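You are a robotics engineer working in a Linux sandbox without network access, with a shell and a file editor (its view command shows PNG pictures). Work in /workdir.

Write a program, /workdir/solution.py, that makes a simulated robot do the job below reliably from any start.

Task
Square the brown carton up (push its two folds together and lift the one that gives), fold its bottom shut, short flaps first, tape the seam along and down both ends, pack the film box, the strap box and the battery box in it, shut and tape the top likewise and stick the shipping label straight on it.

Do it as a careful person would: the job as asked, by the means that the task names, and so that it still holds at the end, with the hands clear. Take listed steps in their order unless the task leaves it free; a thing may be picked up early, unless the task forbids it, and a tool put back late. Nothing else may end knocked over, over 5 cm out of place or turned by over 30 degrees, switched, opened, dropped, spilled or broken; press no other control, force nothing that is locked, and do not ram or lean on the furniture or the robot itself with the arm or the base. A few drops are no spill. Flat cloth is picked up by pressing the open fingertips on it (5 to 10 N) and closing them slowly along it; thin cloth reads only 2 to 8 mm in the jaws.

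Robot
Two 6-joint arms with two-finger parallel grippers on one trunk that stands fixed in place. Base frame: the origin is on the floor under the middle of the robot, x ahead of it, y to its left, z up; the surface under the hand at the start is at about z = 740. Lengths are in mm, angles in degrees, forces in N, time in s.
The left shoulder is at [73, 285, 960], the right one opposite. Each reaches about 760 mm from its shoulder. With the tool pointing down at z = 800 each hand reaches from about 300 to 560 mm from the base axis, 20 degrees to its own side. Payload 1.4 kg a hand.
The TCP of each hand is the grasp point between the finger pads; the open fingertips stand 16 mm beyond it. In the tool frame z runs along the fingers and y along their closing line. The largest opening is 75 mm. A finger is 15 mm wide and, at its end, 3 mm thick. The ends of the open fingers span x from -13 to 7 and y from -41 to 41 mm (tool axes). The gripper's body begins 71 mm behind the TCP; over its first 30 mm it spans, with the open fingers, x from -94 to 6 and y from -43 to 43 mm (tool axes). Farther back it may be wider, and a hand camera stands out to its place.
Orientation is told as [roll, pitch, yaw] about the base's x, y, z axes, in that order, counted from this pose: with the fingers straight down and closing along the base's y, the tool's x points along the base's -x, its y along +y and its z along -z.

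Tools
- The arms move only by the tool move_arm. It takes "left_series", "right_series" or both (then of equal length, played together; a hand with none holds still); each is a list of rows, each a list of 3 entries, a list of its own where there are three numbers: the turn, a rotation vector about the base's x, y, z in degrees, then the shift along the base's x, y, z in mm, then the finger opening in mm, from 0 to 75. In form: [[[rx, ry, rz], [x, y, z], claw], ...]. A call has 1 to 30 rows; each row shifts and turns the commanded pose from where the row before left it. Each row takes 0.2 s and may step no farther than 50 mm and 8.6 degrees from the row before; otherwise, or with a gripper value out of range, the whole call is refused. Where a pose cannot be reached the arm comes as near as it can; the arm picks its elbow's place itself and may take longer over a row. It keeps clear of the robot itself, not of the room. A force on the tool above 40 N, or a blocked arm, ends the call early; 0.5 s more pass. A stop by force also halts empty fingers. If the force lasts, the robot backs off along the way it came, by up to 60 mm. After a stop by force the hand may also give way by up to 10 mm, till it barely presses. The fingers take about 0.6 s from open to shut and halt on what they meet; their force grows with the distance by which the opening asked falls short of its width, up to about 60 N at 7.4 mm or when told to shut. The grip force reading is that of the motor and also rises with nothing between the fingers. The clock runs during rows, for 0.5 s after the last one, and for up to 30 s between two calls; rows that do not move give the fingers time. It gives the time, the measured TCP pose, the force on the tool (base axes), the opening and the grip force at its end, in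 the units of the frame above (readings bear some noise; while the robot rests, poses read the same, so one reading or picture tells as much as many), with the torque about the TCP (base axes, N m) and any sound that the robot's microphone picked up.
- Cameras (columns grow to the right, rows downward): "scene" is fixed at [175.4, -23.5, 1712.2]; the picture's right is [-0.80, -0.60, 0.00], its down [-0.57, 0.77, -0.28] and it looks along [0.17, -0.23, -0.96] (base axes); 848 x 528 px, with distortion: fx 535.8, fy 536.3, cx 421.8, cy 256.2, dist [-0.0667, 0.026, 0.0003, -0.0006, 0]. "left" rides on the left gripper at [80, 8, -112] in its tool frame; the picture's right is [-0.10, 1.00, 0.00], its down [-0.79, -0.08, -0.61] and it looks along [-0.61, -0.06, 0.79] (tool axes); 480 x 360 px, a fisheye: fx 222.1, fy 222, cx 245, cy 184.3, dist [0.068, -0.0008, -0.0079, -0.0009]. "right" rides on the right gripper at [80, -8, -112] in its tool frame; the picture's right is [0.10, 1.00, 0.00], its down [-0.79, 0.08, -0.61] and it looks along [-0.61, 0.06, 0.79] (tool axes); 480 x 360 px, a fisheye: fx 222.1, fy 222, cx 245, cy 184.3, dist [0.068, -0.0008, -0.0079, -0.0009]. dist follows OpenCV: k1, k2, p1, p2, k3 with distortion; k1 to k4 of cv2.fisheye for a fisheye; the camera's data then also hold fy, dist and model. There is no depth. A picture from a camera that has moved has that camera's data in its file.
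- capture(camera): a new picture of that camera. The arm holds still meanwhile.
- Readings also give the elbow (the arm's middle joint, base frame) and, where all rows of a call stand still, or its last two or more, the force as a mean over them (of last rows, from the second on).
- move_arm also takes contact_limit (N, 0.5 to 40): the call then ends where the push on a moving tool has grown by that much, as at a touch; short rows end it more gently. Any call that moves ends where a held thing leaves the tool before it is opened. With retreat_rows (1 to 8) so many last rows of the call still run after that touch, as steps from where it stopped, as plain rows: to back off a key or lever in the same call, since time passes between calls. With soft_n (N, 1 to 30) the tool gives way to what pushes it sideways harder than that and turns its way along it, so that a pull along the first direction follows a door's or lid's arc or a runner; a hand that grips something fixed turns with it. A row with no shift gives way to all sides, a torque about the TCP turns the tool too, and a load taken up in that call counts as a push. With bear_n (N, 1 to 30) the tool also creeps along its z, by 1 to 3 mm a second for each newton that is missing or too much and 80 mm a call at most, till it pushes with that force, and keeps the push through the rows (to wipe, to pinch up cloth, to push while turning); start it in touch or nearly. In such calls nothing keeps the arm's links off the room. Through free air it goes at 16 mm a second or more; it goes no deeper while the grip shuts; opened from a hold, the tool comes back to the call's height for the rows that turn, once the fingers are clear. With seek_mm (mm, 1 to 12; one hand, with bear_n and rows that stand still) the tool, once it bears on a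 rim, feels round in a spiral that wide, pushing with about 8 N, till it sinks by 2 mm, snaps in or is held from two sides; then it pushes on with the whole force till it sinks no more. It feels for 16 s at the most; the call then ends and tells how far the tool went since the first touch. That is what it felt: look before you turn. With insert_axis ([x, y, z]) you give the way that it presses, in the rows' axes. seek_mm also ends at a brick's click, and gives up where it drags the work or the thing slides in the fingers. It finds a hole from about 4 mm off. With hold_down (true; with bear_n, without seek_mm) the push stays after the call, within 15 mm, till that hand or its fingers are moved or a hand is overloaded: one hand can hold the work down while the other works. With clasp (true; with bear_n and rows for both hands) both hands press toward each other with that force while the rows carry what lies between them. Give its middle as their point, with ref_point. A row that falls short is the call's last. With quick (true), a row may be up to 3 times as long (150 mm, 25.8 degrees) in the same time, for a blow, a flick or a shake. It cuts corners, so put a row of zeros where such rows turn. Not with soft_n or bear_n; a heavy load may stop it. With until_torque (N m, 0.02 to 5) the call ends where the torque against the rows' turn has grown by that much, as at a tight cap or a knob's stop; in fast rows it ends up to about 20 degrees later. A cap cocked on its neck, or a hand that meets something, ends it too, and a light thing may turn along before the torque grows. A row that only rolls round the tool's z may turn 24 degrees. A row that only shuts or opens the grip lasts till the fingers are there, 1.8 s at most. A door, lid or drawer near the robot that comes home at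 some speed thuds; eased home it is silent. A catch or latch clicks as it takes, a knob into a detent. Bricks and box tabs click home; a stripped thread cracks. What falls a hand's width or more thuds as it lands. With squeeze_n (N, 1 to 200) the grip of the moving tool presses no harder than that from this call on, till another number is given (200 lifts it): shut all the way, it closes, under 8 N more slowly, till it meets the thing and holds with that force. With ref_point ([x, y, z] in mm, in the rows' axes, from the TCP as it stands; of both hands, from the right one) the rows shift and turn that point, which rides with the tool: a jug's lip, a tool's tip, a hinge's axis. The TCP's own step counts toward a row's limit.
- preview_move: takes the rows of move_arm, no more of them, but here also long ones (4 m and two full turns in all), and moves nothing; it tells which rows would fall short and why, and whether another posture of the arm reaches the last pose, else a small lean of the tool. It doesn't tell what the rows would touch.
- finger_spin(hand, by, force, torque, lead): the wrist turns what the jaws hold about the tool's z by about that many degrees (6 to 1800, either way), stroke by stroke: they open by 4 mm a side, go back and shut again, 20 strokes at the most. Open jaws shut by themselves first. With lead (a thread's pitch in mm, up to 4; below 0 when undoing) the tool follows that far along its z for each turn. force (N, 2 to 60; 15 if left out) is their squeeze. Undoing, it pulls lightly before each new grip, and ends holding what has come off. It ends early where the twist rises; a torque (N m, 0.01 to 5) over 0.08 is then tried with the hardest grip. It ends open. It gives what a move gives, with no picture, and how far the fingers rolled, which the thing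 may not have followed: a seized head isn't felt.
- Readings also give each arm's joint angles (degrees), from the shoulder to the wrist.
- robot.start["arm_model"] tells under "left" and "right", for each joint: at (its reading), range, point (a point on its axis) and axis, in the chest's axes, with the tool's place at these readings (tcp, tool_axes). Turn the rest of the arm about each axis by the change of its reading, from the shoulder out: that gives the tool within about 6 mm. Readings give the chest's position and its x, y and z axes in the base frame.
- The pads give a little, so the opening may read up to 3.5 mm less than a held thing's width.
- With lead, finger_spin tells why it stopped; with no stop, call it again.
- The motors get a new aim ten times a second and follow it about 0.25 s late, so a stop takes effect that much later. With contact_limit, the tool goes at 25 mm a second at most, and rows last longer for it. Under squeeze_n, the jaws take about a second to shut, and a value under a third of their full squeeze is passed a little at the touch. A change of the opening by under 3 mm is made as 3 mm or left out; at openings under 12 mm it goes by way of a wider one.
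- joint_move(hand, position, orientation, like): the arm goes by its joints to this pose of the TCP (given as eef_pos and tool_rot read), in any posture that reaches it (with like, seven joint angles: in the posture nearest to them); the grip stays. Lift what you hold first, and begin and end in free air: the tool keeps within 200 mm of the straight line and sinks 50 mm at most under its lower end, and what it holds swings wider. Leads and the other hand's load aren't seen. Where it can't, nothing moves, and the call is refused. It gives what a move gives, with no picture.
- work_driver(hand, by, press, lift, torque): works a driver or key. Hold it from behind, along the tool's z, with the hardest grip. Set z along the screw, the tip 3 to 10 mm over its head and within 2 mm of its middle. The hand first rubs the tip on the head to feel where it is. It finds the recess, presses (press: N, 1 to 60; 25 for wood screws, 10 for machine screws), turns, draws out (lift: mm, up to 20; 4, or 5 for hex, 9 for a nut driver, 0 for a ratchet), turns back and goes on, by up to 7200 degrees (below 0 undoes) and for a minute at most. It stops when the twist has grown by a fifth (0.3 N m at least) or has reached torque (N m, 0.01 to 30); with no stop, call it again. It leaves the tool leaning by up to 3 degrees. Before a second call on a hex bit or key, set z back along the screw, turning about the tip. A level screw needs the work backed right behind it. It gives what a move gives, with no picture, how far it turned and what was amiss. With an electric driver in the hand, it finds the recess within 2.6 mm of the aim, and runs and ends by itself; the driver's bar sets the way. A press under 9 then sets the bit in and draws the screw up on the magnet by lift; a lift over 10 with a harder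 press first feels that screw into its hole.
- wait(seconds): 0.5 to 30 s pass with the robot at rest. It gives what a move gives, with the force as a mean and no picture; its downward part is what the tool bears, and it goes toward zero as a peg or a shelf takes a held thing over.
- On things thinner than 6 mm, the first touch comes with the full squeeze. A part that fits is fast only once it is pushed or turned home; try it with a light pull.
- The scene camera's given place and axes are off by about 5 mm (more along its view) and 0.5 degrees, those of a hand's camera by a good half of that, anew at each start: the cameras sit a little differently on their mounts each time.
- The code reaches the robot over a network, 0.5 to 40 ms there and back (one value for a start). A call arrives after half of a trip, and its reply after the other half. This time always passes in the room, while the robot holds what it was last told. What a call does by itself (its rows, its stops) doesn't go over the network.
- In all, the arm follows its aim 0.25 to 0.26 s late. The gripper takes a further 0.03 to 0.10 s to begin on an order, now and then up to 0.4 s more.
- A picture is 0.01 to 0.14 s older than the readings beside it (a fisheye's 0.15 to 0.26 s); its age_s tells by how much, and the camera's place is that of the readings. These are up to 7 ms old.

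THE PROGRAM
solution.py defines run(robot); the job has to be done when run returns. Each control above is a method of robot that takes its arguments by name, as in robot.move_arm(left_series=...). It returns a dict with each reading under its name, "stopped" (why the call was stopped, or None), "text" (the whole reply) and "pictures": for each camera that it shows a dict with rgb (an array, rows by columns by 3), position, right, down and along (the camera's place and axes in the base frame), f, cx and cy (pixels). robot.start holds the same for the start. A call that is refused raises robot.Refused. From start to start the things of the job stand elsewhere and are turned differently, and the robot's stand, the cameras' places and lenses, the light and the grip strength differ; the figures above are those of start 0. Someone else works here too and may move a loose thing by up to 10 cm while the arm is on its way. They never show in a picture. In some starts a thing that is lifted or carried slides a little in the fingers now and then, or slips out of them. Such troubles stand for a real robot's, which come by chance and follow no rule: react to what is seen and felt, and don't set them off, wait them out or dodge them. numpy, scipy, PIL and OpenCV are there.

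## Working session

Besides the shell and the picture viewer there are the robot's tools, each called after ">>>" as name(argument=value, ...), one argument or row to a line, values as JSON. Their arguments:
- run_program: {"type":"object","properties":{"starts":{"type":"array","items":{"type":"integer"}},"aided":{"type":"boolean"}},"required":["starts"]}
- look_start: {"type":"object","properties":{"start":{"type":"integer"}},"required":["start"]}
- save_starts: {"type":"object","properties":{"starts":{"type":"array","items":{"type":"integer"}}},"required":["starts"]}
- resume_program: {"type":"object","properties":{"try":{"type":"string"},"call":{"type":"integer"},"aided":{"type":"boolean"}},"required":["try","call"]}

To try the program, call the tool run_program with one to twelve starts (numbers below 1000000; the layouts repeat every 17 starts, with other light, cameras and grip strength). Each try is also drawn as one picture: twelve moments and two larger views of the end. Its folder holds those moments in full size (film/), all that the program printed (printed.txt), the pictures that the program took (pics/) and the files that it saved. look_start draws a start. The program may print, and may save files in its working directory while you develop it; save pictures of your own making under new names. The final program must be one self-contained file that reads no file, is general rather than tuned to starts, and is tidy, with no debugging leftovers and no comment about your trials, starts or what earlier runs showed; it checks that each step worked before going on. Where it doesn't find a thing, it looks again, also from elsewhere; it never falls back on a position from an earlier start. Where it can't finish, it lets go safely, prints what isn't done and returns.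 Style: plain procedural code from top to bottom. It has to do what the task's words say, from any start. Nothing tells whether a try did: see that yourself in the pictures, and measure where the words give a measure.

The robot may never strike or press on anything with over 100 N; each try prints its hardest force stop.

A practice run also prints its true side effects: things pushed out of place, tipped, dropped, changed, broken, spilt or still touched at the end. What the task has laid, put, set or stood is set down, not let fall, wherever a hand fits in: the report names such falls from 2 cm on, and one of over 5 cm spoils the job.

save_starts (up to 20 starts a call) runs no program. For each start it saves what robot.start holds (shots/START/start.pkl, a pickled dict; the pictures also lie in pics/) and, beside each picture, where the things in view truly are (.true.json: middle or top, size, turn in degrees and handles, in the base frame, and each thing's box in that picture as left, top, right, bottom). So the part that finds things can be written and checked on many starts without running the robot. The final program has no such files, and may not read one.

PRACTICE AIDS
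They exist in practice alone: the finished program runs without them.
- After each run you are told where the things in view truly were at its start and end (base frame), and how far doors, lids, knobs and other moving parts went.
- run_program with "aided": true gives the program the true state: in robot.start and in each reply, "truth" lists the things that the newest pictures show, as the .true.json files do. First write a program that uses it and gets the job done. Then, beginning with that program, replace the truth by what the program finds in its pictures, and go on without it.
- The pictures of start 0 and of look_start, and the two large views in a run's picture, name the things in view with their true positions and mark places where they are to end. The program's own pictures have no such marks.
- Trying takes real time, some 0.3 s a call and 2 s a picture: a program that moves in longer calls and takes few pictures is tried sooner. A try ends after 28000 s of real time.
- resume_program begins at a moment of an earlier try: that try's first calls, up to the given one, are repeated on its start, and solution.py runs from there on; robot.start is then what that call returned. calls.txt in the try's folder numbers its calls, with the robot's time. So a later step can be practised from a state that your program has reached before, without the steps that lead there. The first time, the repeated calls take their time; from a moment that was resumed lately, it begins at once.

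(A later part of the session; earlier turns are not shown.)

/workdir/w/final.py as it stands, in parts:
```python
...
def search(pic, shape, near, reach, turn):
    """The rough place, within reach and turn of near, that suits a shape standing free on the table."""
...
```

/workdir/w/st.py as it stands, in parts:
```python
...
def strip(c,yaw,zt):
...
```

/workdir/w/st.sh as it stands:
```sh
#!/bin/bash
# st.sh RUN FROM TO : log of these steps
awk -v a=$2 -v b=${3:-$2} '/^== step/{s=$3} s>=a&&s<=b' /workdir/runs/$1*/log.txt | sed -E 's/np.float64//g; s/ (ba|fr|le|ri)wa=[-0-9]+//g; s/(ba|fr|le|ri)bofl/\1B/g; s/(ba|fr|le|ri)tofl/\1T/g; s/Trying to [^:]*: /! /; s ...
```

>>> run_program(
  starts=[261,262,263,264,265,266,267,268,269,270,271,272],
  aided=true,
)

```text
start 261: the program ran to its end; ended at 1962 s after 921 calls; force stops 1, the hardest at 40 N; side effects: none; picture: runs/123_start261/film.png
truly, at the start (base frame, mm): brown carton middle [400.0, -205.0, 742.0], turned -90.0 degrees; film box middle [585.0, -34.0, 759.0], turned -140.0 degrees; brown carton inside top [355.0, -205.0, 818.0], turned -90.0 degrees; strap box middle [379.0, -10.0, 760.0], turned -82.0 degrees; battery box middle [251.0, 42.0, 755.0], turned 142.0 degrees; shipping label middle [505.0, 100.0, 815.0], turned -90.0 degrees; brown carton left bottom flap middle [315.0, -170.0, 748.0], turned to 0.0 degrees (shut 90.0, open 0.0); brown carton front bottom flap middle [311.0, -205.0, 742.0], turned to 0.0 degrees (shut 90.0, open 0.0); brown carton left wall middle [400.0, -170.0, 748.0], turned to 2.0 degrees (shut 90.0, open 0.0); brown carton back bottom flap middle [311.0, -355.0, 751.0], turned to 0.0 degrees (shut 90.0, open 0.0); brown carton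 back wall middle [400.0, -355.0, 751.0], turned to 178.0 degrees (shut 90.0, open 0.0); brown carton left top flap middle [485.0, -170.0, 748.0], turned to 0.0 degrees (shut 90.0, open 0.0); brown carton front top flap middle [489.0, -205.0, 742.0], turned to 0.0 degrees (shut 90.0, open 0.0); brown carton back top flap middle [489.0, -355.0, 751.0], turned to 0.0 degrees (shut 90.0, open 0.0); label feeder middle [531.0, 100.0, 777.0], turned -90.0 degrees; red tape gun middle [414.0, -616.0, 769.0], turned 10.0 degrees
truly, at the end (base frame, mm): brown carton middle [514.0, -202.0, 792.0], turned -92.0 degrees; shipping label middle [471.0, -202.0, 845.0], turned 179.0 degrees
truly, parts that move: brown carton left bottom flap turns from 90 (shut) to 0 (open) degrees: 0 at the start, 0 to 156.8 on the way, 89.7 at the end; brown carton front bottom flap turns from 90 (shut) to 0 (open) degrees: 0 at the start, 0 to 90.3 on the way, 90 at the end; brown carton left wall turns from 90 (shut) to 0 (open) degrees: 2 at the start, 2 to 135 on the way, 88.9 at the end; brown carton back bottom flap turns from 90 (shut) to 0 (open) degrees: 0 at the start, -15.9 to 90.1 on the way, 90 at the end; brown carton back wall turns from 90 (shut) to 0 (open) degrees: 178 at the start, 45 to 178 on the way, 91.1 at the end; brown carton left top flap turns from 90 (shut) to 0 (open) degrees: 0 at the start, 0 to 132.4 on the way, 89.8 at the end; brown carton front top flap turns from 90 (shut) to 0 (open) degrees: 0 at the start, 0 to 90.3 on the way, 90.1 at the end; brown carton back top flap turns from 90 (shut) to 0 (open) degrees: 0 at the start, -3.7 to 90.1 on the way, 89.8 at the end

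start 262: the program ran to its end; ended at 1540 s after 736 calls; force stops 0; side effects: none; picture: runs/123_start262/film.png
truly, at the start (base frame, mm): brown carton middle [391.0, -138.0, 742.0], turned -86.0 degrees; film box middle [529.0, 60.0, 759.0], turned 175.0 degrees; brown carton inside top [346.0, -141.0, 818.0], turned -86.0 degrees; strap box middle [367.0, 78.0, 760.0], turned 55.0 degrees; battery box middle [363.0, 308.0, 755.0], turned 100.0 degrees; shipping label middle [500.0, 229.0, 815.0], turned -72.0 degrees; brown carton left bottom flap middle [304.0, -109.0, 748.0], turned to 0.0 degrees (shut 90.0, open 0.0); brown carton front bottom flap middle [302.0, -144.0, 742.0], turned to 0.0 degrees (shut 90.0, open 0.0); brown carton left wall middle [388.0, -103.0, 748.0], turned to 2.0 degrees (shut 90.0, open 0.0); label feeder middle [525.0, 237.0, 777.0], turned -72.0 degrees; brown carton left top flap middle [473.0, -97.0, 748.0], turned to 0.0 degrees (shut 90.0, open 0.0); brown carton back bottom flap middle [313.0, -294.0, 751.0], turned to 0.0 degrees (shut 90.0, open 0.0); brown carton front top flap middle [480.0, -132.0, 742.0], turned to 0.0 degrees (shut 90.0, open 0.0); brown carton back wall middle [401.0, -288.0, 751.0], turned to 178.0 degrees (shut 90.0, open 0.0); brown carton back top flap middle [490.0, -281.0, 751.0], turned to 0.0 degrees (shut 90.0, open 0.0)
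truly, at the end (base frame, mm): brown carton middle [497.0, -189.0, 792.0], turned -90.0 degrees; shipping label middle [459.0, -192.0, 845.0], turned -176.0 degrees
truly, parts that move: brown carton left bottom flap turns from 90 (shut) to 0 (open) degrees: 0 at the start, 0 to 153.3 on the way, 89.7 at the end; brown carton front bottom flap turns from 90 (shut) to 0 (open) degrees: 0 at the start, -4.4 to 90.3 on the way, 89.9 at the end; brown carton left wall turns from 90 (shut) to 0 (open) degrees: 2 at the start, 2 to 135 on the way, 89 at the end; brown carton left top flap turns from 90 (shut) to 0 (open) degrees: 0 at the start, -0.5 to 132.4 on the way, 89.9 at the end; brown carton back bottom flap turns from 90 (shut) to 0 (open) degrees: 0 at the start, -20 to 90 on the way, 90 at the end; brown carton front top flap turns from 90 (shut) to 0 (open) degrees: 0 at the start, -1.3 to 90.3 on the way, 90.2 at the end; brown carton back wall turns from 90 (shut) to 0 (open) degrees: 178 at the start, 45 to 178 on the way, 91 at the end; brown carton back top flap turns from 90 (shut) to 0 (open) degrees: 0 at the start, -3.5 to 90 on the way, 89.6 at the end

start 263: the program ran to its end; ended at 1766 s after 833 calls; force stops 0; side effects: none; picture: runs/123_start263/film.png
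truly, at the start (base frame, mm): brown carton middle [475.0, -157.0, 742.0], turned -91.0 degrees; film box middle [542.0, 49.0, 759.0], turned -7.0 degrees; brown carton inside top [430.0, -156.0, 818.0], turned -91.0 degrees; strap box middle [399.0, 57.0, 760.0], turned -156.0 degrees; battery box middle [361.0, 163.0, 755.0], turned -52.0 degrees; shipping label middle [530.0, 216.0, 815.0], turned -103.0 degrees; brown carton left bottom flap middle [390.0, -121.0, 748.0], turned to 0.0 degrees (shut 90.0, open 0.0); brown carton front bottom flap middle [386.0, -156.0, 742.0], turned to 0.0 degrees (shut 90.0, open 0.0); brown carton left wall middle [475.0, -122.0, 748.0], turned to 2.0 degrees (shut 90.0, open 0.0); brown carton back bottom flap middle [383.0, -305.0, 751.0], turned to 0.0 degrees (shut 90.0, open 0.0); brown carton right bottom flap middle [386.0, -341.0, 744.0], turned to -0.0 degrees (shut 90.0, open 0.0); brown carton back wall middle [472.0, -307.0, 751.0], turned to 178.0 degrees (shut 90.0, open 0.0); brown carton left top flap middle [560.0, -124.0, 748.0], turned to 0.0 degrees (shut 90.0, open 0.0); brown carton front top flap middle [563.0, -159.0, 742.0], turned to 0.0 degrees (shut 90.0, open 0.0); brown carton right wall middle [471.0, -343.0, 744.0], turned to 2.0 degrees (shut 90.0, open 0.0); brown carton back top flap middle [560.0, -309.0, 751.0], turned to 0.0 degrees (shut 90.0, open 0.0)
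truly, at the end (base frame, mm): brown carton middle [515.0, -185.0, 792.0], turned -88.0 degrees; shipping label middle [469.0, -193.0, 845.0], turned -180.0 degrees
truly, parts that move: brown carton left bottom flap turns from 90 (shut) to 0 (open) degrees: 0 at the start, 0 to 154.5 on the way, 89.8 at the end; brown carton front bottom flap turns from 90 (shut) to 0 (open) degrees: 0 at the start, -1.5 to 90.4 on the way, 90.1 at the end; brown carton left wall turns from 90 (shut) to 0 (open) degrees: 2 at the start, 2 to 135 on the way, 88.9 at the end; brown carton back bottom flap turns from 90 (shut) to 0 (open) degrees: 0 at the start, -19.6 to 90 on the way, 89.7 at the end; brown carton right bottom flap turns from 90 (shut) to 0 (open) degrees: -0 at the start, -0 to 156.4 on the way, 89.7 at the end; brown carton back wall turns from 90 (shut) to 0 (open) degrees: 178 at the start, 45 to 178 on the way, 91.1 at the end; brown carton left top flap turns from 90 (shut) to 0 (open) degrees: 0 at the start, 0 to 132.4 on the way, 89.9 at the end; brown carton front top flap turns from 90 (shut) to 0 (open) degrees: 0 at the start, -0.2 to 90.3 on the way, 90.2 at the end

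start 264: the program ran to its end; ended at 1549 s after 736 calls; force stops 0; side effects: none; picture: runs/123_start264/film.png
truly, at the start (base frame, mm): brown carton middle [290.0, -83.0, 742.0], turned -90.0 degrees; film box middle [482.0, 106.0, 759.0], turned 173.0 degrees; brown carton inside top [245.0, -83.0, 818.0], turned -90.0 degrees; strap box middle [348.0, 175.0, 760.0], turned 11.0 degrees; battery box middle [359.0, 276.0, 755.0], turned -166.0 degrees; shipping label middle [459.0, 227.0, 815.0], turned -96.0 degrees; brown carton left wall middle [290.0, -48.0, 748.0], turned to 2.0 degrees (shut 90.0, open 0.0); brown carton left bottom flap middle [205.0, -48.0, 748.0], turned to 0.0 degrees (shut 90.0, open 0.0); brown carton front bottom flap middle [201.0, -83.0, 742.0], turned to 0.0 degrees (shut 90.0, open 0.0); brown carton left top flap middle [375.0, -48.0, 748.0], turned to 0.0 degrees (shut 90.0, open 0.0); brown carton front top flap middle [379.0, -83.0, 742.0], turned to 0.0 degrees (shut 90.0, open 0.0); brown carton back wall middle [290.0, -233.0, 751.0], turned to 178.0 degrees (shut 90.0, open 0.0); brown carton back bottom flap middle [202.0, -233.0, 751.0], turned to 0.0 degrees (shut 90.0, open 0.0); brown carton back top flap middle [379.0, -233.0, 751.0], turned to 0.0 degrees (shut 90.0, open 0.0); label feeder middle [485.0, 224.0, 777.0], turned -96.0 degrees
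truly, at the end (base frame, mm): brown carton middle [465.0, -180.0, 792.0], turned -89.0 degrees; shipping label middle [423.0, -184.0, 845.0], turned -179.0 degrees
truly, parts that move: brown carton left wall turns from 90 (shut) to 0 (open) degrees: 2 at the start, 2 to 135 on the way, 89 at the end; brown carton left bottom flap turns from 90 (shut) to 0 (open) degrees: 0 at the start, 0 to 156.1 on the way, 89.7 at the end; brown carton front bottom flap turns from 90 (shut) to 0 (open) degrees: 0 at the start, -1.5 to 90.4 on the way, 89.9 at the end; brown carton left top flap turns from 90 (shut) to 0 (open) degrees: 0 at the start, 0 to 132.4 on the way, 89.9 at the end; brown carton front top flap turns from 90 (shut) to 0 (open) degrees: 0 at the start, -0.2 to 90.3 on the way, 90.2 at the end; brown carton back wall turns from 90 (shut) to 0 (open) degrees: 178 at the start, 45 to 178 on the way, 91 at the end; brown carton back bottom flap turns from 90 (shut) to 0 (open) degrees: 0 at the start, -10.7 to 90 on the way, 90 at the end; brown carton back top flap turns from 90 (shut) to 0 (open) degrees: 0 at the start, -4.2 to 89.8 on the way, 89.6 at the end

start 265: the program ran to its end; ended at 1908 s after 906 calls; force stops 0; side effects: none; picture: runs/123_start265/film.png
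truly, at the start (base frame, mm): brown carton middle [546.0, -250.0, 742.0], turned -102.0 degrees; film box middle [609.0, -36.0, 759.0], turned 20.0 degrees; brown carton inside top [502.0, -240.0, 818.0], turned -102.0 degrees; strap box middle [468.0, -23.0, 760.0], turned 150.0 degrees; battery box middle [440.0, 110.0, 755.0], turned 75.0 degrees; shipping label middle [615.0, 176.0, 815.0], turned -117.0 degrees; brown carton left bottom flap middle [470.0, -198.0, 748.0], turned to 0.0 degrees (shut 90.0, open 0.0); brown carton front bottom flap middle [459.0, -231.0, 742.0], turned to 0.0 degrees (shut 90.0, open 0.0); brown carton back bottom flap middle [428.0, -378.0, 751.0], turned to 0.0 degrees (shut 90.0, open 0.0); brown carton left wall middle [553.0, -215.0, 748.0], turned to 2.0 degrees (shut 90.0, open 0.0); brown carton right bottom flap middle [424.0, -413.0, 744.0], turned to -0.0 degrees (shut 90.0, open 0.0); brown carton back wall middle [515.0, -396.0, 751.0], turned to 178.0 degrees (shut 90.0, open 0.0); brown carton left top flap middle [636.0, -233.0, 748.0], turned to 0.0 degrees (shut 90.0, open 0.0); brown carton front top flap middle [633.0, -268.0, 742.0], turned to 0.0 degrees (shut 90.0, open 0.0)
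truly, at the end (base frame, mm): brown carton middle [507.0, -182.0, 792.0], turned -90.0 degrees; shipping label middle [458.0, -186.0, 845.0], turned -178.0 degrees
truly, parts that move: brown carton left bottom flap turns from 90 (shut) to 0 (open) degrees: 0 at the start, 0 to 157.5 on the way, 89.7 at the end; brown carton front bottom flap turns from 90 (shut) to 0 (open) degrees: 0 at the start, 0 to 90.4 on the way, 89.9 at the end; brown carton back bottom flap turns from 90 (shut) to 0 (open) degrees: 0 at the start, -20.2 to 90.4 on the way, 90 at the end; brown carton left wall turns from 90 (shut) to 0 (open) degrees: 2 at the start, 2 to 135 on the way, 88.9 at the end; brown carton right bottom flap turns from 90 (shut) to 0 (open) degrees: -0 at the start, -0 to 159.3 on the way, 89.7 at the end; brown carton back wall turns from 90 (shut) to 0 (open) degrees: 178 at the start, 45 to 178 on the way, 91.1 at the end; brown carton left top flap turns from 90 (shut) to 0 (open) degrees: 0 at the start, 0 to 134.4 on the way, 89.9 at the end; brown carton front top flap turns from 90 (shut) to 0 (open) degrees: 0 at the start, -1.4 to 90.3 on the way, 90.2 at the end

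start 266: the program ran to its end; ended at 1507 s after 715 calls; force stops 0; side effects: none; picture: runs/123_start266/film.png
truly, at the start (base frame, mm): brown carton middle [438.0, -129.0, 742.0], turned -58.0 degrees; film box middle [347.0, 106.0, 759.0], turned 178.0 degrees; brown carton inside top [400.0, -152.0, 818.0], turned -58.0 degrees; strap box middle [571.0, 90.0, 760.0], turned -21.0 degrees; battery box middle [434.0, 312.0, 755.0], turned 160.0 degrees; shipping label middle [570.0, 236.0, 815.0], turned -67.0 degrees; brown carton left bottom flap middle [348.0, -144.0, 748.0], turned to 0.0 degrees (shut 90.0, open 0.0); brown carton front bottom flap middle [363.0, -176.0, 742.0], turned to 0.0 degrees (shut 90.0, open 0.0); brown carton left wall middle [420.0, -99.0, 748.0], turned to 2.0 degrees (shut 90.0, open 0.0); brown carton left top flap middle [492.0, -54.0, 748.0], turned to 0.0 degrees (shut 90.0, open 0.0); brown carton front top flap middle [514.0, -82.0, 742.0], turned to 0.0 degrees (shut 90.0, open 0.0); brown carton back bottom flap middle [442.0, -303.0, 751.0], turned to 0.0 degrees (shut 90.0, open 0.0); brown carton back wall middle [518.0, -256.0, 751.0], turned to 178.0 degrees (shut 90.0, open 0.0); brown carton back top flap middle [593.0, -209.0, 751.0], turned to 0.0 degrees (shut 90.0, open 0.0)
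truly, at the end (base frame, mm): brown carton middle [491.0, -185.0, 792.0], turned -88.0 degrees; shipping label middle [442.0, -199.0, 845.0], turned -180.0 degrees
truly, parts that move: brown carton left bottom flap turns from 90 (shut) to 0 (open) degrees: 0 at the start, 0 to 155.7 on the way, 89.7 at the end; brown carton front bottom flap turns from 90 (shut) to 0 (open) degrees: 0 at the start, 0 to 90.3 on the way, 90 at the end; brown carton left wall turns from 90 (shut) to 0 (open) degrees: 2 at the start, 2 to 135 on the way, 89 at the end; brown carton left top flap turns from 90 (shut) to 0 (open) degrees: 0 at the start, -1.4 to 132.3 on the way, 89.9 at the end; brown carton front top flap turns from 90 (shut) to 0 (open) degrees: 0 at the start, -0.2 to 90.3 on the way, 90.2 at the end; brown carton back bottom flap turns from 90 (shut) to 0 (open) degrees: 0 at the start, -10.3 to 90.2 on the way, 90 at the end; brown carton back wall turns from 90 (shut) to 0 (open) degrees: 178 at the start, 45 to 178 on the way, 91 at the end; brown carton back top flap turns from 90 (shut) to 0 (open) degrees: 0 at the start, -2.7 to 90.3 on the way, 90 at the end

start 267: the program ran to its end; ended at 734 s after 337 calls; force stops 0; side effects: none; picture: runs/123_start267/film.png
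truly, at the start (base frame, mm): brown carton middle [387.0, -297.0, 742.0], turned -107.0 degrees; film box middle [430.0, -77.0, 759.0], turned -96.0 degrees; brown carton inside top [345.0, -283.0, 818.0], turned -107.0 degrees; strap box middle [286.0, -63.0, 760.0], turned 106.0 degrees; battery box middle [329.0, 142.0, 755.0], turned -158.0 degrees; shipping label middle [528.0, 49.0, 815.0], turned -89.0 degrees; brown carton back wall middle [343.0, -440.0, 751.0], turned to 178.0 degrees (shut 90.0, open 0.0); brown carton left wall middle [398.0, -263.0, 748.0], turned to 2.0 degrees (shut 90.0, open 0.0); brown carton back bottom flap middle [258.0, -413.0, 751.0], turned to 0.0 degrees (shut 90.0, open 0.0); brown carton front bottom flap middle [302.0, -270.0, 742.0], turned to 0.0 degrees (shut 90.0, open 0.0); brown carton back top flap middle [427.0, -466.0, 751.0], turned to 0.0 degrees (shut 90.0, open 0.0); brown carton front top flap middle [472.0, -323.0, 742.0], turned to 0.0 degrees (shut 90.0, open 0.0); brown carton left bottom flap middle [317.0, -238.0, 748.0], turned to 0.0 degrees (shut 90.0, open 0.0); brown carton left top flap middle [479.0, -288.0, 748.0], turned to 0.0 degrees (shut 90.0, open 0.0); red tape gun middle [414.0, -666.0, 769.0], turned 10.0 degrees; carton leaflet middle [713.0, -293.0, 873.0], turned -85.0 degrees
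truly, at the end (base frame, mm): brown carton middle [340.0, -273.0, 866.0], turned -85.0 degrees; film box middle [421.0, -59.0, 759.0], turned -101.0 degrees; brown carton inside top [416.0, -267.0, 911.0], turned -85.0 degrees; strap box middle [286.0, -63.0, 760.0], turned 106.0 degrees; battery box middle [329.0, 142.0, 755.0], turned -158.0 degrees; shipping label middle [528.0, 49.0, 815.0], turned -89.0 degrees
truly, parts that move: brown carton back wall turns from 90 (shut) to 0 (open) degrees: 178 at the start, 45 to 178 on the way, 92.6 at the end; brown carton left wall turns from 90 (shut) to 0 (open) degrees: 2 at the start, 2 to 135 on the way, 87.4 at the end; brown carton back bottom flap turns from 90 (shut) to 0 (open) degrees: 0 at the start, -23.2 to 90.1 on the way, 89.9 at the end; brown carton front bottom flap turns from 90 (shut) to 0 (open) degrees: 0 at the start, 0 to 90.4 on the way, 90.4 at the end; brown carton back top flap turns from 90 (shut) to 0 (open) degrees: 0 at the start, 0 to 1.9 on the way, 1.9 at the end; brown carton front top flap turns from 90 (shut) to 0 (open) degrees: 0 at the start, 0 to 2.1 on the way, 0.3 at the end; brown carton left bottom flap turns from 90 (shut) to 0 (open) degrees: 0 at the start, 0 to 161.5 on the way, 95 at the end; brown carton left top flap turns from 90 (shut) to 0 (open) degrees: 0 at the start, 0 to 0.1 on the way, 0.1 at the end

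start 268: the program ran to its end; ended at 1805 s after 875 calls; force stops 0; side effects: none; picture: runs/123_start268/film.png
truly, at the start (base frame, mm): film box middle [681.0, -52.0, 759.0], turned -22.0 degrees; brown carton inside top [534.0, -248.0, 818.0], turned -114.0 degrees; strap box middle [413.0, -71.0, 760.0], turned -21.0 degrees; battery box middle [387.0, 47.0, 755.0], turned 114.0 degrees; shipping label middle [513.0, 119.0, 815.0], turned -69.0 degrees; brown carton back bottom flap middle [434.0, -368.0, 751.0], turned to 0.0 degrees (shut 90.0, open 0.0); brown carton right bottom flap middle [423.0, -402.0, 744.0], turned to -0.0 degrees (shut 90.0, open 0.0); brown carton front bottom flap middle [494.0, -230.0, 742.0], turned to 0.0 degrees (shut 90.0, open 0.0); brown carton left bottom flap middle [511.0, -200.0, 748.0], turned to 0.0 degrees (shut 90.0, open 0.0); brown carton back wall middle [515.0, -403.0, 751.0], turned to 178.0 degrees (shut 90.0, open 0.0); label feeder middle [537.0, 128.0, 777.0], turned -69.0 degrees; brown carton left wall middle [589.0, -234.0, 748.0], turned to 2.0 degrees (shut 90.0, open 0.0); brown carton back top flap middle [597.0, -439.0, 751.0], turned to 0.0 degrees (shut 90.0, open 0.0); brown carton front top flap middle [656.0, -301.0, 742.0], turned to 0.0 degrees (shut 90.0, open 0.0); brown carton left top flap middle [667.0, -268.0, 748.0], turned to 0.0 degrees (shut 90.0, open 0.0)
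truly, at the end (base frame, mm): brown carton middle [503.0, -188.0, 792.0], turned -88.0 degrees; shipping label middle [454.0, -192.0, 846.0], turned -178.0 degrees
truly, parts that move: brown carton back bottom flap turns from 90 (shut) to 0 (open) degrees: 0 at the start, -11.1 to 90.1 on the way, 90 at the end; brown carton right bottom flap turns from 90 (shut) to 0 (open) degrees: -0 at the start, -0 to 159.7 on the way, 89.7 at the end; brown carton front bottom flap turns from 90 (shut) to 0 (open) degrees: 0 at the start, -0.1 to 90.3 on the way, 90 at the end; brown carton left bottom flap turns from 90 (shut) to 0 (open) degrees: 0 at the start, 0 to 152.7 on the way, 89.7 at the end; brown carton back wall turns from 90 (shut) to 0 (open) degrees: 178 at the start, 45 to 178 on the way, 91 at the end; brown carton left wall turns from 90 (shut) to 0 (open) degrees: 2 at the start, 2 to 135 on the way, 89 at the end; brown carton back top flap turns from 90 (shut) to 0 (open) degrees: 0 at the start, -4.2 to 89.2 on the way, 89 at the end; brown carton front top flap turns from 90 (shut) to 0 (open) degrees: 0 at the start, -0.5 to 90.3 on the way, 90.1 at the end

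start 269: the program ran to its end; ended at 1553 s after 750 calls; force stops 0; side effects: none; picture: runs/123_start269/film.png
truly, at the start (base frame, mm): brown carton middle [274.0, -119.0, 742.0], turned -89.0 degrees; film box middle [427.0, 43.0, 759.0], turned -26.0 degrees; brown carton inside top [229.0, -120.0, 818.0], turned -89.0 degrees; strap box middle [277.0, 97.0, 760.0], turned -101.0 degrees; battery box middle [266.0, 263.0, 755.0], turned 172.0 degrees; shipping label middle [428.0, 264.0, 815.0], turned -116.0 degrees; brown carton left wall middle [273.0, -84.0, 748.0], turned to 2.0 degrees (shut 90.0, open 0.0); brown carton left top flap middle [358.0, -82.0, 748.0], turned to 0.0 degrees (shut 90.0, open 0.0); brown carton front top flap middle [363.0, -117.0, 742.0], turned to 0.0 degrees (shut 90.0, open 0.0); brown carton left bottom flap middle [188.0, -86.0, 748.0], turned to 0.0 degrees (shut 90.0, open 0.0); brown carton front bottom flap middle [185.0, -121.0, 742.0], turned to 0.0 degrees (shut 90.0, open 0.0); brown carton back wall middle [278.0, -269.0, 751.0], turned to 178.0 degrees (shut 90.0, open 0.0); brown carton back top flap middle [367.0, -267.0, 751.0], turned to 0.0 degrees (shut 90.0, open 0.0); brown carton back bottom flap middle [189.0, -271.0, 751.0], turned to 0.0 degrees (shut 90.0, open 0.0); label feeder middle [451.0, 252.0, 777.0], turned -116.0 degrees; carton leaflet middle [663.0, -126.0, 873.0], turned -102.0 degrees
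truly, at the end (base frame, mm): brown carton middle [459.0, -181.0, 792.0], turned -89.0 degrees; shipping label middle [415.0, -184.0, 845.0], turned -179.0 degrees
truly, parts that move: brown carton left wall turns from 90 (shut) to 0 (open) degrees: 2 at the start, 2 to 135 on the way, 89 at the end; brown carton left top flap turns from 90 (shut) to 0 (open) degrees: 0 at the start, 0 to 132.4 on the way, 89.9 at the end; brown carton front top flap turns from 90 (shut) to 0 (open) degrees: 0 at the start, -0.7 to 90.3 on the way, 90.2 at the end; brown carton left bottom flap turns from 90 (shut) to 0 (open) degrees: 0 at the start, 0 to 155.6 on the way, 89.7 at the end; brown carton front bottom flap turns from 90 (shut) to 0 (open) degrees: 0 at the start, 0 to 90.3 on the way, 90 at the end; brown carton back wall turns from 90 (shut) to 0 (open) degrees: 178 at the start, 45 to 178 on the way, 91 at the end; brown carton back top flap turns from 90 (shut) to 0 (open) degrees: 0 at the start, -4.7 to 90 on the way, 89.7 at the end; brown carton back bottom flap turns from 90 (shut) to 0 (open) degrees: 0 at the start, -12.7 to 90 on the way, 90 at the end

start 270: the program ran to its end; ended at 1560 s after 716 calls; force stops 0; side effects: order gun on the floor; picture: runs/123_start270/film.png
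truly, at the start (base frame, mm): film box middle [684.0, 59.0, 759.0], turned 25.0 degrees; brown carton inside top [466.0, -91.0, 818.0], turned -99.0 degrees; strap box middle [438.0, 132.0, 760.0], turned -30.0 degrees; battery box middle [488.0, 291.0, 755.0], turned -56.0 degrees; shipping label middle [651.0, 192.0, 815.0], turned -80.0 degrees; brown carton front bottom flap middle [422.0, -84.0, 742.0], turned to 0.0 degrees (shut 90.0, open 0.0); brown carton left bottom flap middle [432.0, -50.0, 748.0], turned to 0.0 degrees (shut 90.0, open 0.0); brown carton back bottom flap middle [398.0, -232.0, 751.0], turned to 0.0 degrees (shut 90.0, open 0.0); brown carton left wall middle [516.0, -64.0, 748.0], turned to 2.0 degrees (shut 90.0, open 0.0); brown carton back wall middle [486.0, -246.0, 751.0], turned to 178.0 degrees (shut 90.0, open 0.0); brown carton left top flap middle [599.0, -77.0, 748.0], turned to 0.0 degrees (shut 90.0, open 0.0); brown carton front top flap middle [598.0, -113.0, 742.0], turned to 0.0 degrees (shut 90.0, open 0.0); brown carton back top flap middle [574.0, -261.0, 751.0], turned to 0.0 degrees (shut 90.0, open 0.0)
truly, at the end (base frame, mm): brown carton middle [376.0, -178.0, 792.0], turned 91.0 degrees; film box middle [481.0, -196.0, 765.0], turned -88.0 degrees; battery box middle [437.0, -181.0, 800.0], turned -177.0 degrees; shipping label middle [651.0, 192.0, 815.0], turned -80.0 degrees
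truly, parts that move: brown carton front bottom flap turns from 90 (shut) to 0 (open) degrees: 0 at the start, 0 to 90.4 on the way, 90 at the end; brown carton left bottom flap turns from 90 (shut) to 0 (open) degrees: 0 at the start, 0 to 158.9 on the way, 89.7 at the end; brown carton back bottom flap turns from 90 (shut) to 0 (open) degrees: 0 at the start, -19.6 to 90.2 on the way, 90 at the end; brown carton left wall turns from 90 (shut) to 0 (open) degrees: 2 at the start, 2 to 135 on the way, 88.9 at the end; brown carton back wall turns from 90 (shut) to 0 (open) degrees: 178 at the start, 45 to 178 on the way, 91.1 at the end; brown carton left top flap turns from 90 (shut) to 0 (open) degrees: 0 at the start, -3 to 132.4 on the way, 87.7 at the end; brown carton front top flap turns from 90 (shut) to 0 (open) degrees: 0 at the start, -0.6 to 84 on the way, 49.4 at the end; brown carton back top flap turns from 90 (shut) to 0 (open) degrees: 0 at the start, -3.3 to 82 on the way, 48.4 at the end

start 271: the program ran to its end; ended at 1443 s after 680 calls; force stops 0; side effects: none; picture: runs/123_start271/film.png
truly, at the start (base frame, mm): brown carton middle [392.0, -61.0, 742.0], turned -90.0 degrees; film box middle [590.0, 92.0, 759.0], turned 1.0 degrees; brown carton inside top [348.0, -61.0, 818.0], turned -90.0 degrees; strap box middle [390.0, 106.0, 760.0], turned -8.0 degrees; battery box middle [395.0, 232.0, 755.0], turned 62.0 degrees; shipping label middle [540.0, 213.0, 815.0], turned -56.0 degrees; brown carton back bottom flap middle [304.0, -211.0, 751.0], turned to 0.0 degrees (shut 90.0, open 0.0); brown carton front bottom flap middle [303.0, -62.0, 742.0], turned to 0.0 degrees (shut 90.0, open 0.0);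 brown carton left bottom flap middle [307.0, -26.0, 748.0], turned to 0.0 degrees (shut 90.0, open 0.0); brown carton back wall middle [393.0, -211.0, 751.0], turned to 178.0 degrees (shut 90.0, open 0.0); label feeder middle [562.0, 227.0, 777.0], turned -56.0 degrees; brown carton left wall middle [392.0, -26.0, 748.0], turned to 2.0 degrees (shut 90.0, open 0.0); brown carton back top flap middle [482.0, -211.0, 751.0], turned to 0.0 degrees (shut 90.0, open 0.0); brown carton front top flap middle [481.0, -61.0, 742.0], turned to 0.0 degrees (shut 90.0, open 0.0); brown carton left top flap middle [477.0, -26.0, 748.0], turned to 0.0 degrees (shut 90.0, open 0.0)
truly, at the end (base frame, mm): brown carton middle [501.0, -182.0, 792.0], turned -86.0 degrees; shipping label middle [455.0, -190.0, 845.0], turned -176.0 degrees
truly, parts that move: brown carton back bottom flap turns from 90 (shut) to 0 (open) degrees: 0 at the start, -10.6 to 90 on the way, 90 at the end; brown carton front bottom flap turns from 90 (shut) to 0 (open) degrees: 0 at the start, 0 to 90.3 on the way, 90 at the end; brown carton left bottom flap turns from 90 (shut) to 0 (open) degrees: 0 at the start, 0 to 155 on the way, 89.7 at the end; brown carton back wall turns from 90 (shut) to 0 (open) degrees: 178 at the start, 45 to 178 on the way, 91 at the end; brown carton left wall turns from 90 (shut) to 0 (open) degrees: 2 at the start, 2 to 135 on the way, 89 at the end; brown carton back top flap turns from 90 (shut) to 0 (open) degrees: 0 at the start, -3.4 to 90.1 on the way, 89.8 at the end; brown carton front top flap turns from 90 (shut) to 0 (open) degrees: 0 at the start, -0.7 to 90.3 on the way, 90.2 at the end; brown carton left top flap turns from 90 (shut) to 0 (open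) degrees: 0 at the start, -0.8 to 132.4 on the way, 89.9 at the end

start 272: the program ran to its end; ended at 1487 s after 724 calls; force stops 0; side effects: none; picture: runs/123_start272/film.png
truly, at the start (base frame, mm): brown carton middle [317.0, -256.0, 742.0], turned -66.0 degrees; film box middle [485.0, -88.0, 759.0], turned 177.0 degrees; brown carton inside top [276.0, -274.0, 818.0], turned -66.0 degrees; strap box middle [314.0, -70.0, 760.0], turned 33.0 degrees; battery box middle [304.0, 76.0, 755.0], turned 45.0 degrees; shipping label middle [493.0, 83.0, 815.0], turned -116.0 degrees; brown carton back wall middle [379.0, -392.0, 751.0], turned to 178.0 degrees (shut 90.0, open 0.0); brown carton back bottom flap middle [298.0, -429.0, 751.0], turned to 0.0 degrees (shut 90.0, open 0.0); brown carton back top flap middle [460.0, -355.0, 751.0], turned to 0.0 degrees (shut 90.0, open 0.0); brown carton front bottom flap middle [236.0, -293.0, 742.0], turned to 0.0 degrees (shut 90.0, open 0.0); brown carton left wall middle [302.0, -224.0, 748.0], turned to 2.0 degrees (shut 90.0, open 0.0); brown carton left bottom flap middle [225.0, -259.0, 748.0], turned to 0.0 degrees (shut 90.0, open 0.0); brown carton front top flap middle [398.0, -219.0, 742.0], turned to 0.0 degrees (shut 90.0, open 0.0); brown carton left top flap middle [380.0, -189.0, 748.0], turned to 0.0 degrees (shut 90.0, open 0.0); label feeder middle [516.0, 72.0, 777.0], turned -116.0 degrees; red tape gun middle [364.0, -666.0, 769.0], turned 10.0 degrees
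truly, at the end (base frame, mm): brown carton middle [474.0, -225.0, 792.0], turned -91.0 degrees; shipping label middle [435.0, -220.0, 845.0], turned -180.0 degrees
truly, parts that move: brown carton back wall turns from 90 (shut) to 0 (open) degrees: 178 at the start, 45 to 178 on the way, 91 at the end; brown carton back bottom flap turns from 90 (shut) to 0 (open) degrees: 0 at the start, -11 to 89.9 on the way, 89.9 at the end; brown carton back top flap turns from 90 (shut) to 0 (open) degrees: 0 at the start, -4.6 to 90.2 on the way, 89.9 at the end; brown carton front bottom flap turns from 90 (shut) to 0 (open) degrees: 0 at the start, -0.9 to 90.3 on the way, 89.9 at the end; brown carton left wall turns from 90 (shut) to 0 (open) degrees: 2 at the start, 2 to 135 on the way, 89 at the end; brown carton left bottom flap turns from 90 (shut) to 0 (open) degrees: 0 at the start, 0 to 155.8 on the way, 89.7 at the end; brown carton front top flap turns from 90 (shut) to 0 (open) degrees: 0 at the start, -0.6 to 90.3 on the way, 90.2 at the end; brown carton left top flap turns from 90 (shut) to 0 (open) degrees: 0 at the start, 0 to 134.3 on the way, 89.9 at the end
```

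```bash
cd /workdir/w; python3 sum.py 123; N=60 W=170 ./st.sh 123_start267 7 8 9 10 11 | head -90
```

```text
261(L6): [12@356] !strap box not in fingers [22@704] R-slip !tape gun slipped out R row 1 (right hand): force on th !tape gun slid in fingers DONE
262(L7): DONE
263(L8): [19@565] !carton moved DONE
264(L9): DONE
265(L10): [19@533] !tape gun slid in fingersx2 [22@739] !roller missed top DONE
266(L11): DONE
267(L12): [7@185] !tape gun slid in fingers R-slip !tape gun slipped out !tape gun out of reachx4 FAILED
268(L13): [7@180] R-slip !tape gun slipped out R-reach [19@644] !tape gun not in fingers R-reach DONE
269(L14): [22@595] !tape gun slid in fingers DONE
270(L15): [7@173] !tape gun slid in fingers [19@581] R-slip !tape gun slipped out !tape gun nowhere to be seenx5 FAILED
271(L16): DONE
272(L0): [10@256] !tape gun slid in fingers [12@378] R-reach DONE
== step 7 call 185 t 379.6
  see tape gun scene [411 -650 11] q0.81  
  scene [414 -257 5] q0.86 standing  [339 -273 866] -85.0 90
  see tape gun right [415 -654 10] q0.80  true [414 -666 769] 10.0
 r tip[362 -681 752] err[-1 0 -2][0 0 0] F[0 -2 4] w21.8
   hub 163 152
! the tape gun has slid in the fingers.
  see tape gun scene [416 -656 12] q0.82  
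  scene [414 -257 5] q0.86 standing  [339 -273 866] -85.0 90
  see tape gun right [421 -659 11] q0.81  true [419 -672 769] 11.0
 r tip[369 -688 752] err[0 -1 -1][0 0 0] F[-1 0 5] w21.8
 l tip[417 -195 925] err[9 -12 3][-2 -3 0] F[4 -4 11] w62.4
    hold  baB=80 baT=2 frB=86 leB=95 riB=94 [340 -273 866] -85.0 90
 roller [4 -95 16] [-2 -1 8] 21.8 1 left [5 -9 -1] 34
 roller [2 42 16] [2 -2 3] 21.8 4 left [4 -9 -2] 19
    taped  baB=90 baT=2 frB=90 leB=95 [340 -273 866] -85.0 90
heard ['heard: rip', 'heard: rip, rip, rip', 'heard: rip, snap']
STOP row 1 (right hand): the held thing left the tool
! the tape gun has slipped out.
  see tape gun scene [506 -678 125] q0.42 on its roll 
  see tape gun right [525 -304 -17] q0.25 on its nose below 
  see tape gun right [632 -340 89] q0.25  
  see tape gun left [383 422 79] q0.23 face down below 
  see tape gun left [543 -602 -31] q0.25  
  see tape gun right [526 -305 -17] q0.25 on its nose below 
  see tape gun right [632 -332 89] q0.25  
  see tape gun right [533 -222 -65] q0.25 on its nose below 
  see tape gun right [640 -400 127] q0.25  
  see tape gun left [289 387 73] q0.25 face down below 
  see tape gun left [588 25 106] q0.25 face down 
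tip gun (0, -15, -25) -88
! the tape gun is out of reach.
  see tape gun scene [506 -678 125] q0.42 on its roll 
  see tape gun right [518 -306 -14] q0.25 on its nose below 
  see tape gun right [628 -336 86] q0.25  
  see tape gun left [338 332 40] q0.25 face down below 
  see tape gun left [544 -606 -25] q0.25  
  see tape gun right [548 -319 -13] q0.25 on its nose below 
  see tape gun right [632 -338 87] q0.25  
  see tape gun right [477 -225 -74] q0.25 on its roll below 
  see tape gun right [644 -390 131] q0.25  
  see tape gun left [292 372 73] q0.23 face down below 
  see tape gun left [584 26 105] q0.23 face down 
tip gun (0, -15, -25) -88
! the tape gun is out of reach.
  see tape gun scene [506 -678 125] q0.42 on its roll 
  see tape gun right [546 -314 -13] q0.25 on its nose below 
  see tape gun right [632 -332 89] q0.25  
  see tape gun left [387 418 81] q0.21 face down below 
  see tape gun left [638 -704 -144] q0.25 face down 
  see tape gun right [544 -313 -13] q0.25 on its nose below 
  see tape gun right [628 -336 86] q0.25  
  see tape gun right [500 -209 -51] q0.25 on its roller below 
  see tape gun right [640 -397 126] q0.25  
  see tape gun left [283 378 76] q0.25 face down below 
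  see tape gun left [587 26 105] q0.22 face down 
tip gun (0, -15, -25) -88
! the tape gun is out of reach.
  see tape gun scene [506 -678 125] q0.42 on its roll 
  see tape gun right [489 -337 6] q0.25 on its roller below 
```

```bash
cd /workdir/w; N=22 W=170 ./st.sh 123_start270 19; N=12 W=170 ./st.sh 123_start270 7;  N=50 W=170 ./st.sh 123_start261 22; N=40 W=170 ./st.sh 123_start268 7;
```

```text
== step 19 call 581 t 1189.8
  scene [451 -186 1] q0.82 standing  [376 -185 792] 91.0 90
  see tape gun right [460 -453 30] q0.76  true [462 -455 769] 29.0
 r tip[415 -499 753] err[-6 -3 -1][0 0 1] F[0 -1 5] w21.8
 l tip[447 -112 853] err[-2 -1 2][0 -1 0] F[-1 1 12] w61.8
    hold  baT=82 frT=84 leT=89 riT=91 [376 -185 792] 91.0 90
STOP row 25 (right hand): the held thing left the tool
! the tape gun has slipped out.
  see tape gun scene [908 -322 168] q0.25 face down 
  see tape gun right [351 -267 2] q0.25 on its roll below 
  see tape gun right [516 -190 -132] q0.25 on its roll 
  see tape gun left [382 448 50] q0.25 face down below 
  see tape gun left [876 -426 -45] q0.25 face down 
  see tape gun right [352 -266 2] q0.22 on its roll below 
  see tape gun right [904 69 25] q0.25 face down 
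  see tape gun right [350 -241 0] q0.20 on its roll below 
  see tape gun right [972 -480 -6] q0.25 face down 
  see tape gun left [350 472 84] q0.25 face down below 
  see tape gun left [864 -506 68] q0.25 face down 
! the tape gun is nowhere to be seen.
  see tape gun scene [907 -317 171] q0.25 face down 
  see tape gun right [351 -271 4] q0.22 on its roll below 
== step 7 call 173 t 358.4
  see tape gun scene [561 -513 11] q0.76  
  see tape gun right [562 -515 10] q0.69  true [564 -516 769] 10.0
  see tape gun scene [484 -481 13] q0.70  
  see tape gun right [485 -483 12] q0.69  true [487 -484 769] 12.0
  see tape gun scene [466 -467 12] q0.69  
  scene [434 -155 4] q0.89 standing  [359 -157 866] -86.0 90
  see tape gun right [467 -467 11] q0.73  true [469 -470 769] 11.0
 r tip[414 -497 752] err[-1 -4 -2][-1 0 0] F[-2 0 5] w21.8
 l tip[431 -85 925] err[2 -5 3][0 -2 0] F[1 0 10] w62.2
    hold  baB=80 baT=1 frB=85 leB=92 riB=92 [358 -159 866] -85.0 90
   hub 157 145
== step 22 call 704 t 1502.9
  scene [430 -200 0] q0.90 standing  [514 -203 792] -91.0 90
  see tape gun right [419 -619 13] q0.87  true [423 -621 769] 12.0
 r tip[367 -650 753] err[-1 -2 0][0 0 1] F[1 0 4] w21.8
STOP row 5 (right hand): the held thing left the tool
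! the tape gun has slipped out.
  see tape gun scene [458 -486 116] q0.80 on its roll 
tip gun (180, 0, -10) 14
 r tip[490 -545 765] err[0 -2 0][-1 0 0] F[-7 5 4] w35.0
  edge w 35.0 gf 55.3 [487 -546 781] ('[459 -489 791]', 118.0, 95) F [-7 5 4] ['heard: thud']
 r tip[462 -556 774] err[-1 0 0][0 0 0] F[2 -1 2] w34.0
  tipped w 34.0 gf 49.2 [451 -562 785] ('[417 -507 791]', 134.0, 138) F [2 -1 2] ['heard: thud']
  see tape gun scene [382 -514 138] q0.81 face down 
fetch gun True 180 0 12
  see tape gun right [389 -517 137] q0.42  true [390 -519 767] 138.0
STOP row 1 (right hand): the force on the tool passed its limit at 40 N 
! an arm was stopped on its way.
  see tape gun scene [382 -514 138] q0.82 face down 
fetch gun True 180 0 12
  see tape gun right [389 -517 136] q0.43  true [390 -519 767] 138.0
  hang w 21.9 gf 19.9 [287 -512 998] ('[273 -476 898]', 137.0, 112) F [5 -5 -2] ['heard: thud']
  over w 21.8 gf 54.2 [429 -627 1007] ('[484 -608 911]', 8.0, 58) F [-5 8 -7] ['heard: thud']
  laid w 21.8 gf 55.1 [340 -655 784] ('[448 -625 770]', 9.0, 2) F [-5 5 6] ['heard: thud']
  see tape gun scene [441 -621 11] q0.78  
  see tape gun right [443 -625 9] q0.73  true [448 -627 769] 9.0
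  see tape gun scene [414 -607 12] q0.78  
  scene [430 -200 0] q0.90 standing  [514 -203 792] -91.0 90
  see tape gun right [415 -610 11] q0.87  true [421 -613 769] 10.0
 r tip[363 -636 751] err[0 2 -2][0 0 0] F[0 2 3] w21.8
   hub 163 154
! the tape gun has slid in the fingers.
  see tape gun scene [416 -615 13] q0.78  
  scene [430 -200 0] q0.90 standing  [514 -203 792] -91.0 90
  see tape gun right [418 -618 12] q0.86  true [423 -620 769] 12.0
 r tip[366 -645 751] err[-1 1 -3][0 0 0] F[1 0 4] w21.8
 roller [-2 -119 -40] [4 -10 -3] 21.8 1 left [0 1 5] 46
 roller [4 -119 -23] [-1 -7 -9] 21.8 2 left [0 0 5] 42
 roller [5 -120 -6] [0 -7 -10] 21.8 3 left [0 -1 6] 43
 roller [7 -103 24] [1 -1 -9] 21.8 3 left [1 3 2] 54
 roller [-1 -94 11] [-1 -2 7] 21.8 4 left [1 3 2] 35
 roller [3 47 13] [-4 -4 -1] 21.8 7 left [0 2 2] 5
    taped  baT=90 frT=90 leT=90 riT=90 [514 -202 792] -91.0 90
heard ['heard: rip', 'heard: rip', 'heard: rip', 'heard: rip', 'heard: rip, rip, rip', 'heard: snap']
== step 7 call 180 t 367.7
  see tape gun scene [507 -661 11] q0.79  
  scene [397 -219 2] q0.90 standing  [326 -222 866] -87.0 90
  see tape gun right [509 -663 11] q0.67  true [514 -666 769] 10.0
 r tip[456 -692 753] err[-2 -1 0][0 0 0] F[-4 2 4] w21.8
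 l tip[394 -149 926] err[0 -5 4][0 -1 0] F[-1 0 10] w62.2
    hold  baB=80 baT=1 frB=82 leB=90 riB=93 [326 -223 866] -87.0 90
 roller [2 -93 13] [-2 0 7] 21.8 1 left [-1 -5 -2] 35
 roller [6 45 15] [-3 -4 -2] 21.8 4 left [-1 -4 -3] 8
    taped  baB=90 baT=2 frB=90 leB=90 riB=93 [327 -223 866] -87.0 90
heard ['heard: rip', 'heard: rip, rip, rip', 'heard: snap']
STOP row 6 (right hand): the held thing left the tool
! the tape gun has slipped out.
  see tape gun scene [444 -509 121] q0.79  
fetch gun False 180 10 7
  see tape gun right [448 -511 120] q0.19  true [451 -511 769] 120.0
  see tape gun scene [444 -509 121] q0.79  
  hang w 22.1 gf 19.1 [286 -511 998] ('[254 -481 911]', 119.0, 60) F [4 -2 -2] ['heard: thud']
  over w 21.8 gf 55.2 [523 -684 991] ('[617 -636 992]', 21.0, 2) F [-6 8 -5] ['heard: thud']
  laid w 21.8 gf 55.3 [439 -728 791] ('[527 -676 781]', 23.0, 7) F [1 -3 2] ['heard: thud']
  see tape gun scene [519 -676 23] q0.79  
UNREACH right [ 480. -712.  879.] [-57.  78.  14.  70.  30. -72.]
UNREACH right [ 480. -712.  879.] [-57.  78.  14.  70.  30. -72.]
  see tape gun right [523 -676 23] q0.19  true [526 -681 769] 22.0
  see tape gun scene [519 -676 23] q0.80  
UNREACH right [ 480. -712.  879.] [-57.  78.  14.  70.  30. -72.]
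  see tape gun scene [519 -656 14] q0.80  
  scene [397 -197 0] q0.81 standing  [328 -201 866] -89.0 90
  see tape gun right [521 -658 14] q0.77  true [525 -661 769] 13.0
 r tip[469 -690 754] err[-1 -3 0][0 0 0] F[1 -3 4] w21.8
 l tip[387 -119 918] err[-9 4 -5][2 3 0] F[0 3 13] w61.9
    hold  baB=90 baT=2 frB=90 leB=90 leT=2 riB=93 [334 -211 866] -89.0 90
 roller [4 -95 14] [-2 -2 6] 21.8 1 left [-9 4 -4] 36
 roller [9 45 16] [-1 -4 -2] 21.8 4 left [-9 4 -4] 7
    taped  baB=90 baT=2 frB=90 leB=90 leT=2 riB=93 [334 -211 866] -89.0 90
heard ['heard: rip', 'heard: rip, rip, rip', 'heard: rip, snap']
   bare 0.018 0.032
 roller [-1 -120 -39] [2 -11 -1] 21.8 1 left [0 0 1] 47
 roller [2 -121 -24] [-1 -8 -9] 21.8 2 left [0 0 1] 45
 roller [3 -120 -7] [0 -8 -9] 21.8 3 left [-1 0 1] 46
```

```bash
cd /workdir/runs; python3 - <<'E'
import glob,re
seen=set();n=0;full=0;takes=0
for f in sorted(glob.glob('1[0-2][0-9]_start*/log.txt')):
    L=open(f).read().split('\n')
    if not L[0].startswith('== step 0'): continue
    full+=1;step=None
    takes+=sum(1 for l in L if re.search(r' r tip.* w21\.\d',l))
    for i,l in enumerate(L):
        if l.startswith('== step'): step=int(l.split()[2])
        if 'held thing left' in l and step in(7,10,19,22,23):
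            prev=next(x for x in L[i-1::-1] if not x.startswith(('   bare','   hub')))
            nxt=next((x for x in L[i:] if 'see tape gun' in x),'')
            done='DONE' if any('is packed, taped' in x for x in L) else 'FAIL'
            s=int(f.split('start')[1].split('/')[0])
            print(f.split('/')[0],'L%d'%(s%17),step,l.split('(')[0][5:],'|',prev.strip()[:28],'|',nxt[15:70],done)
print(full,takes)
E
```

```text
106_start101 L16 7 row 6  | heard ['heard: rip', 'heard: | scene [520 -524 100] q0.75   DONE
106_start101 L16 7 row 22  | heard ['heard: rip', 'heard: | scene [544 -501 14] q0.77   DONE
106_start111 L9 7 row 2  | heard ['heard: rip', 'heard: | scene [398 -477 95] q0.43 on its roller  FAIL
112_start208 L4 10 row 7  | r tip[369 -490 749] err[-1 1 | scene [428 -401 108] q0.50 on its roll  DONE
112_start208 L4 10 row 1  | r tip[370 -485 750] err[-1 - | scene [343 -468 9] q0.79   DONE
112_start209 L5 10 row 10  | r tip[363 -637 754] err[1 3  | scene [275 -632 76] q0.74 face down true [275 -634 767] DONE
112_start211 L7 19 row 1  | heard ['heard: rip', 'heard: | scene [508 -522 139] q0.48 on its roll  DONE
112_start216 L12 10 row 7  | r tip[364 -692 751] err[-2 - | scene [413 -678 16] q0.80   DONE
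112_start216 L12 19 row 1  | r tip[374 -714 751] err[1 -1 | scene [376 -703 14] q0.80   DONE
112_start218 L14 10 row 6  | r tip[338 -526 751] err[0 1  | scene [394 -494 9] q0.82   DONE
113_start218 L14 7 row 5  | heard ['heard: rip', 'heard: | scene [372 -536 17] q0.73   FAIL
113_start223 L2 7 row 6  | heard ['heard: rip', 'heard: | scene [361 -637 131] q0.82 face down  DONE
117_start245 L7 19 row 10  | heard ['heard: rip', 'heard: | scene [420 -510 19] q0.74   DONE
117_start245 L7 22 row 5  | heard ['heard: rip', 'heard: | scene [446 -582 18] q0.52 on its roller  DONE
123_start261 L6 22 row 5  | r tip[367 -650 753] err[-1 - | scene [458 -486 116] q0.80 on its roll  DONE
123_start267 L12 7 row 1  | heard ['heard: rip', 'heard: | scene [506 -678 125] q0.42 on its roll  FAIL
123_start268 L13 7 row 6  | heard ['heard: rip', 'heard: | scene [444 -509 121] q0.79   DONE
123_start270 L15 19 row 25  | hold  batofl=82 bawa=91 frto | scene [908 -322 168] q0.25 face down  FAIL
102 334
```

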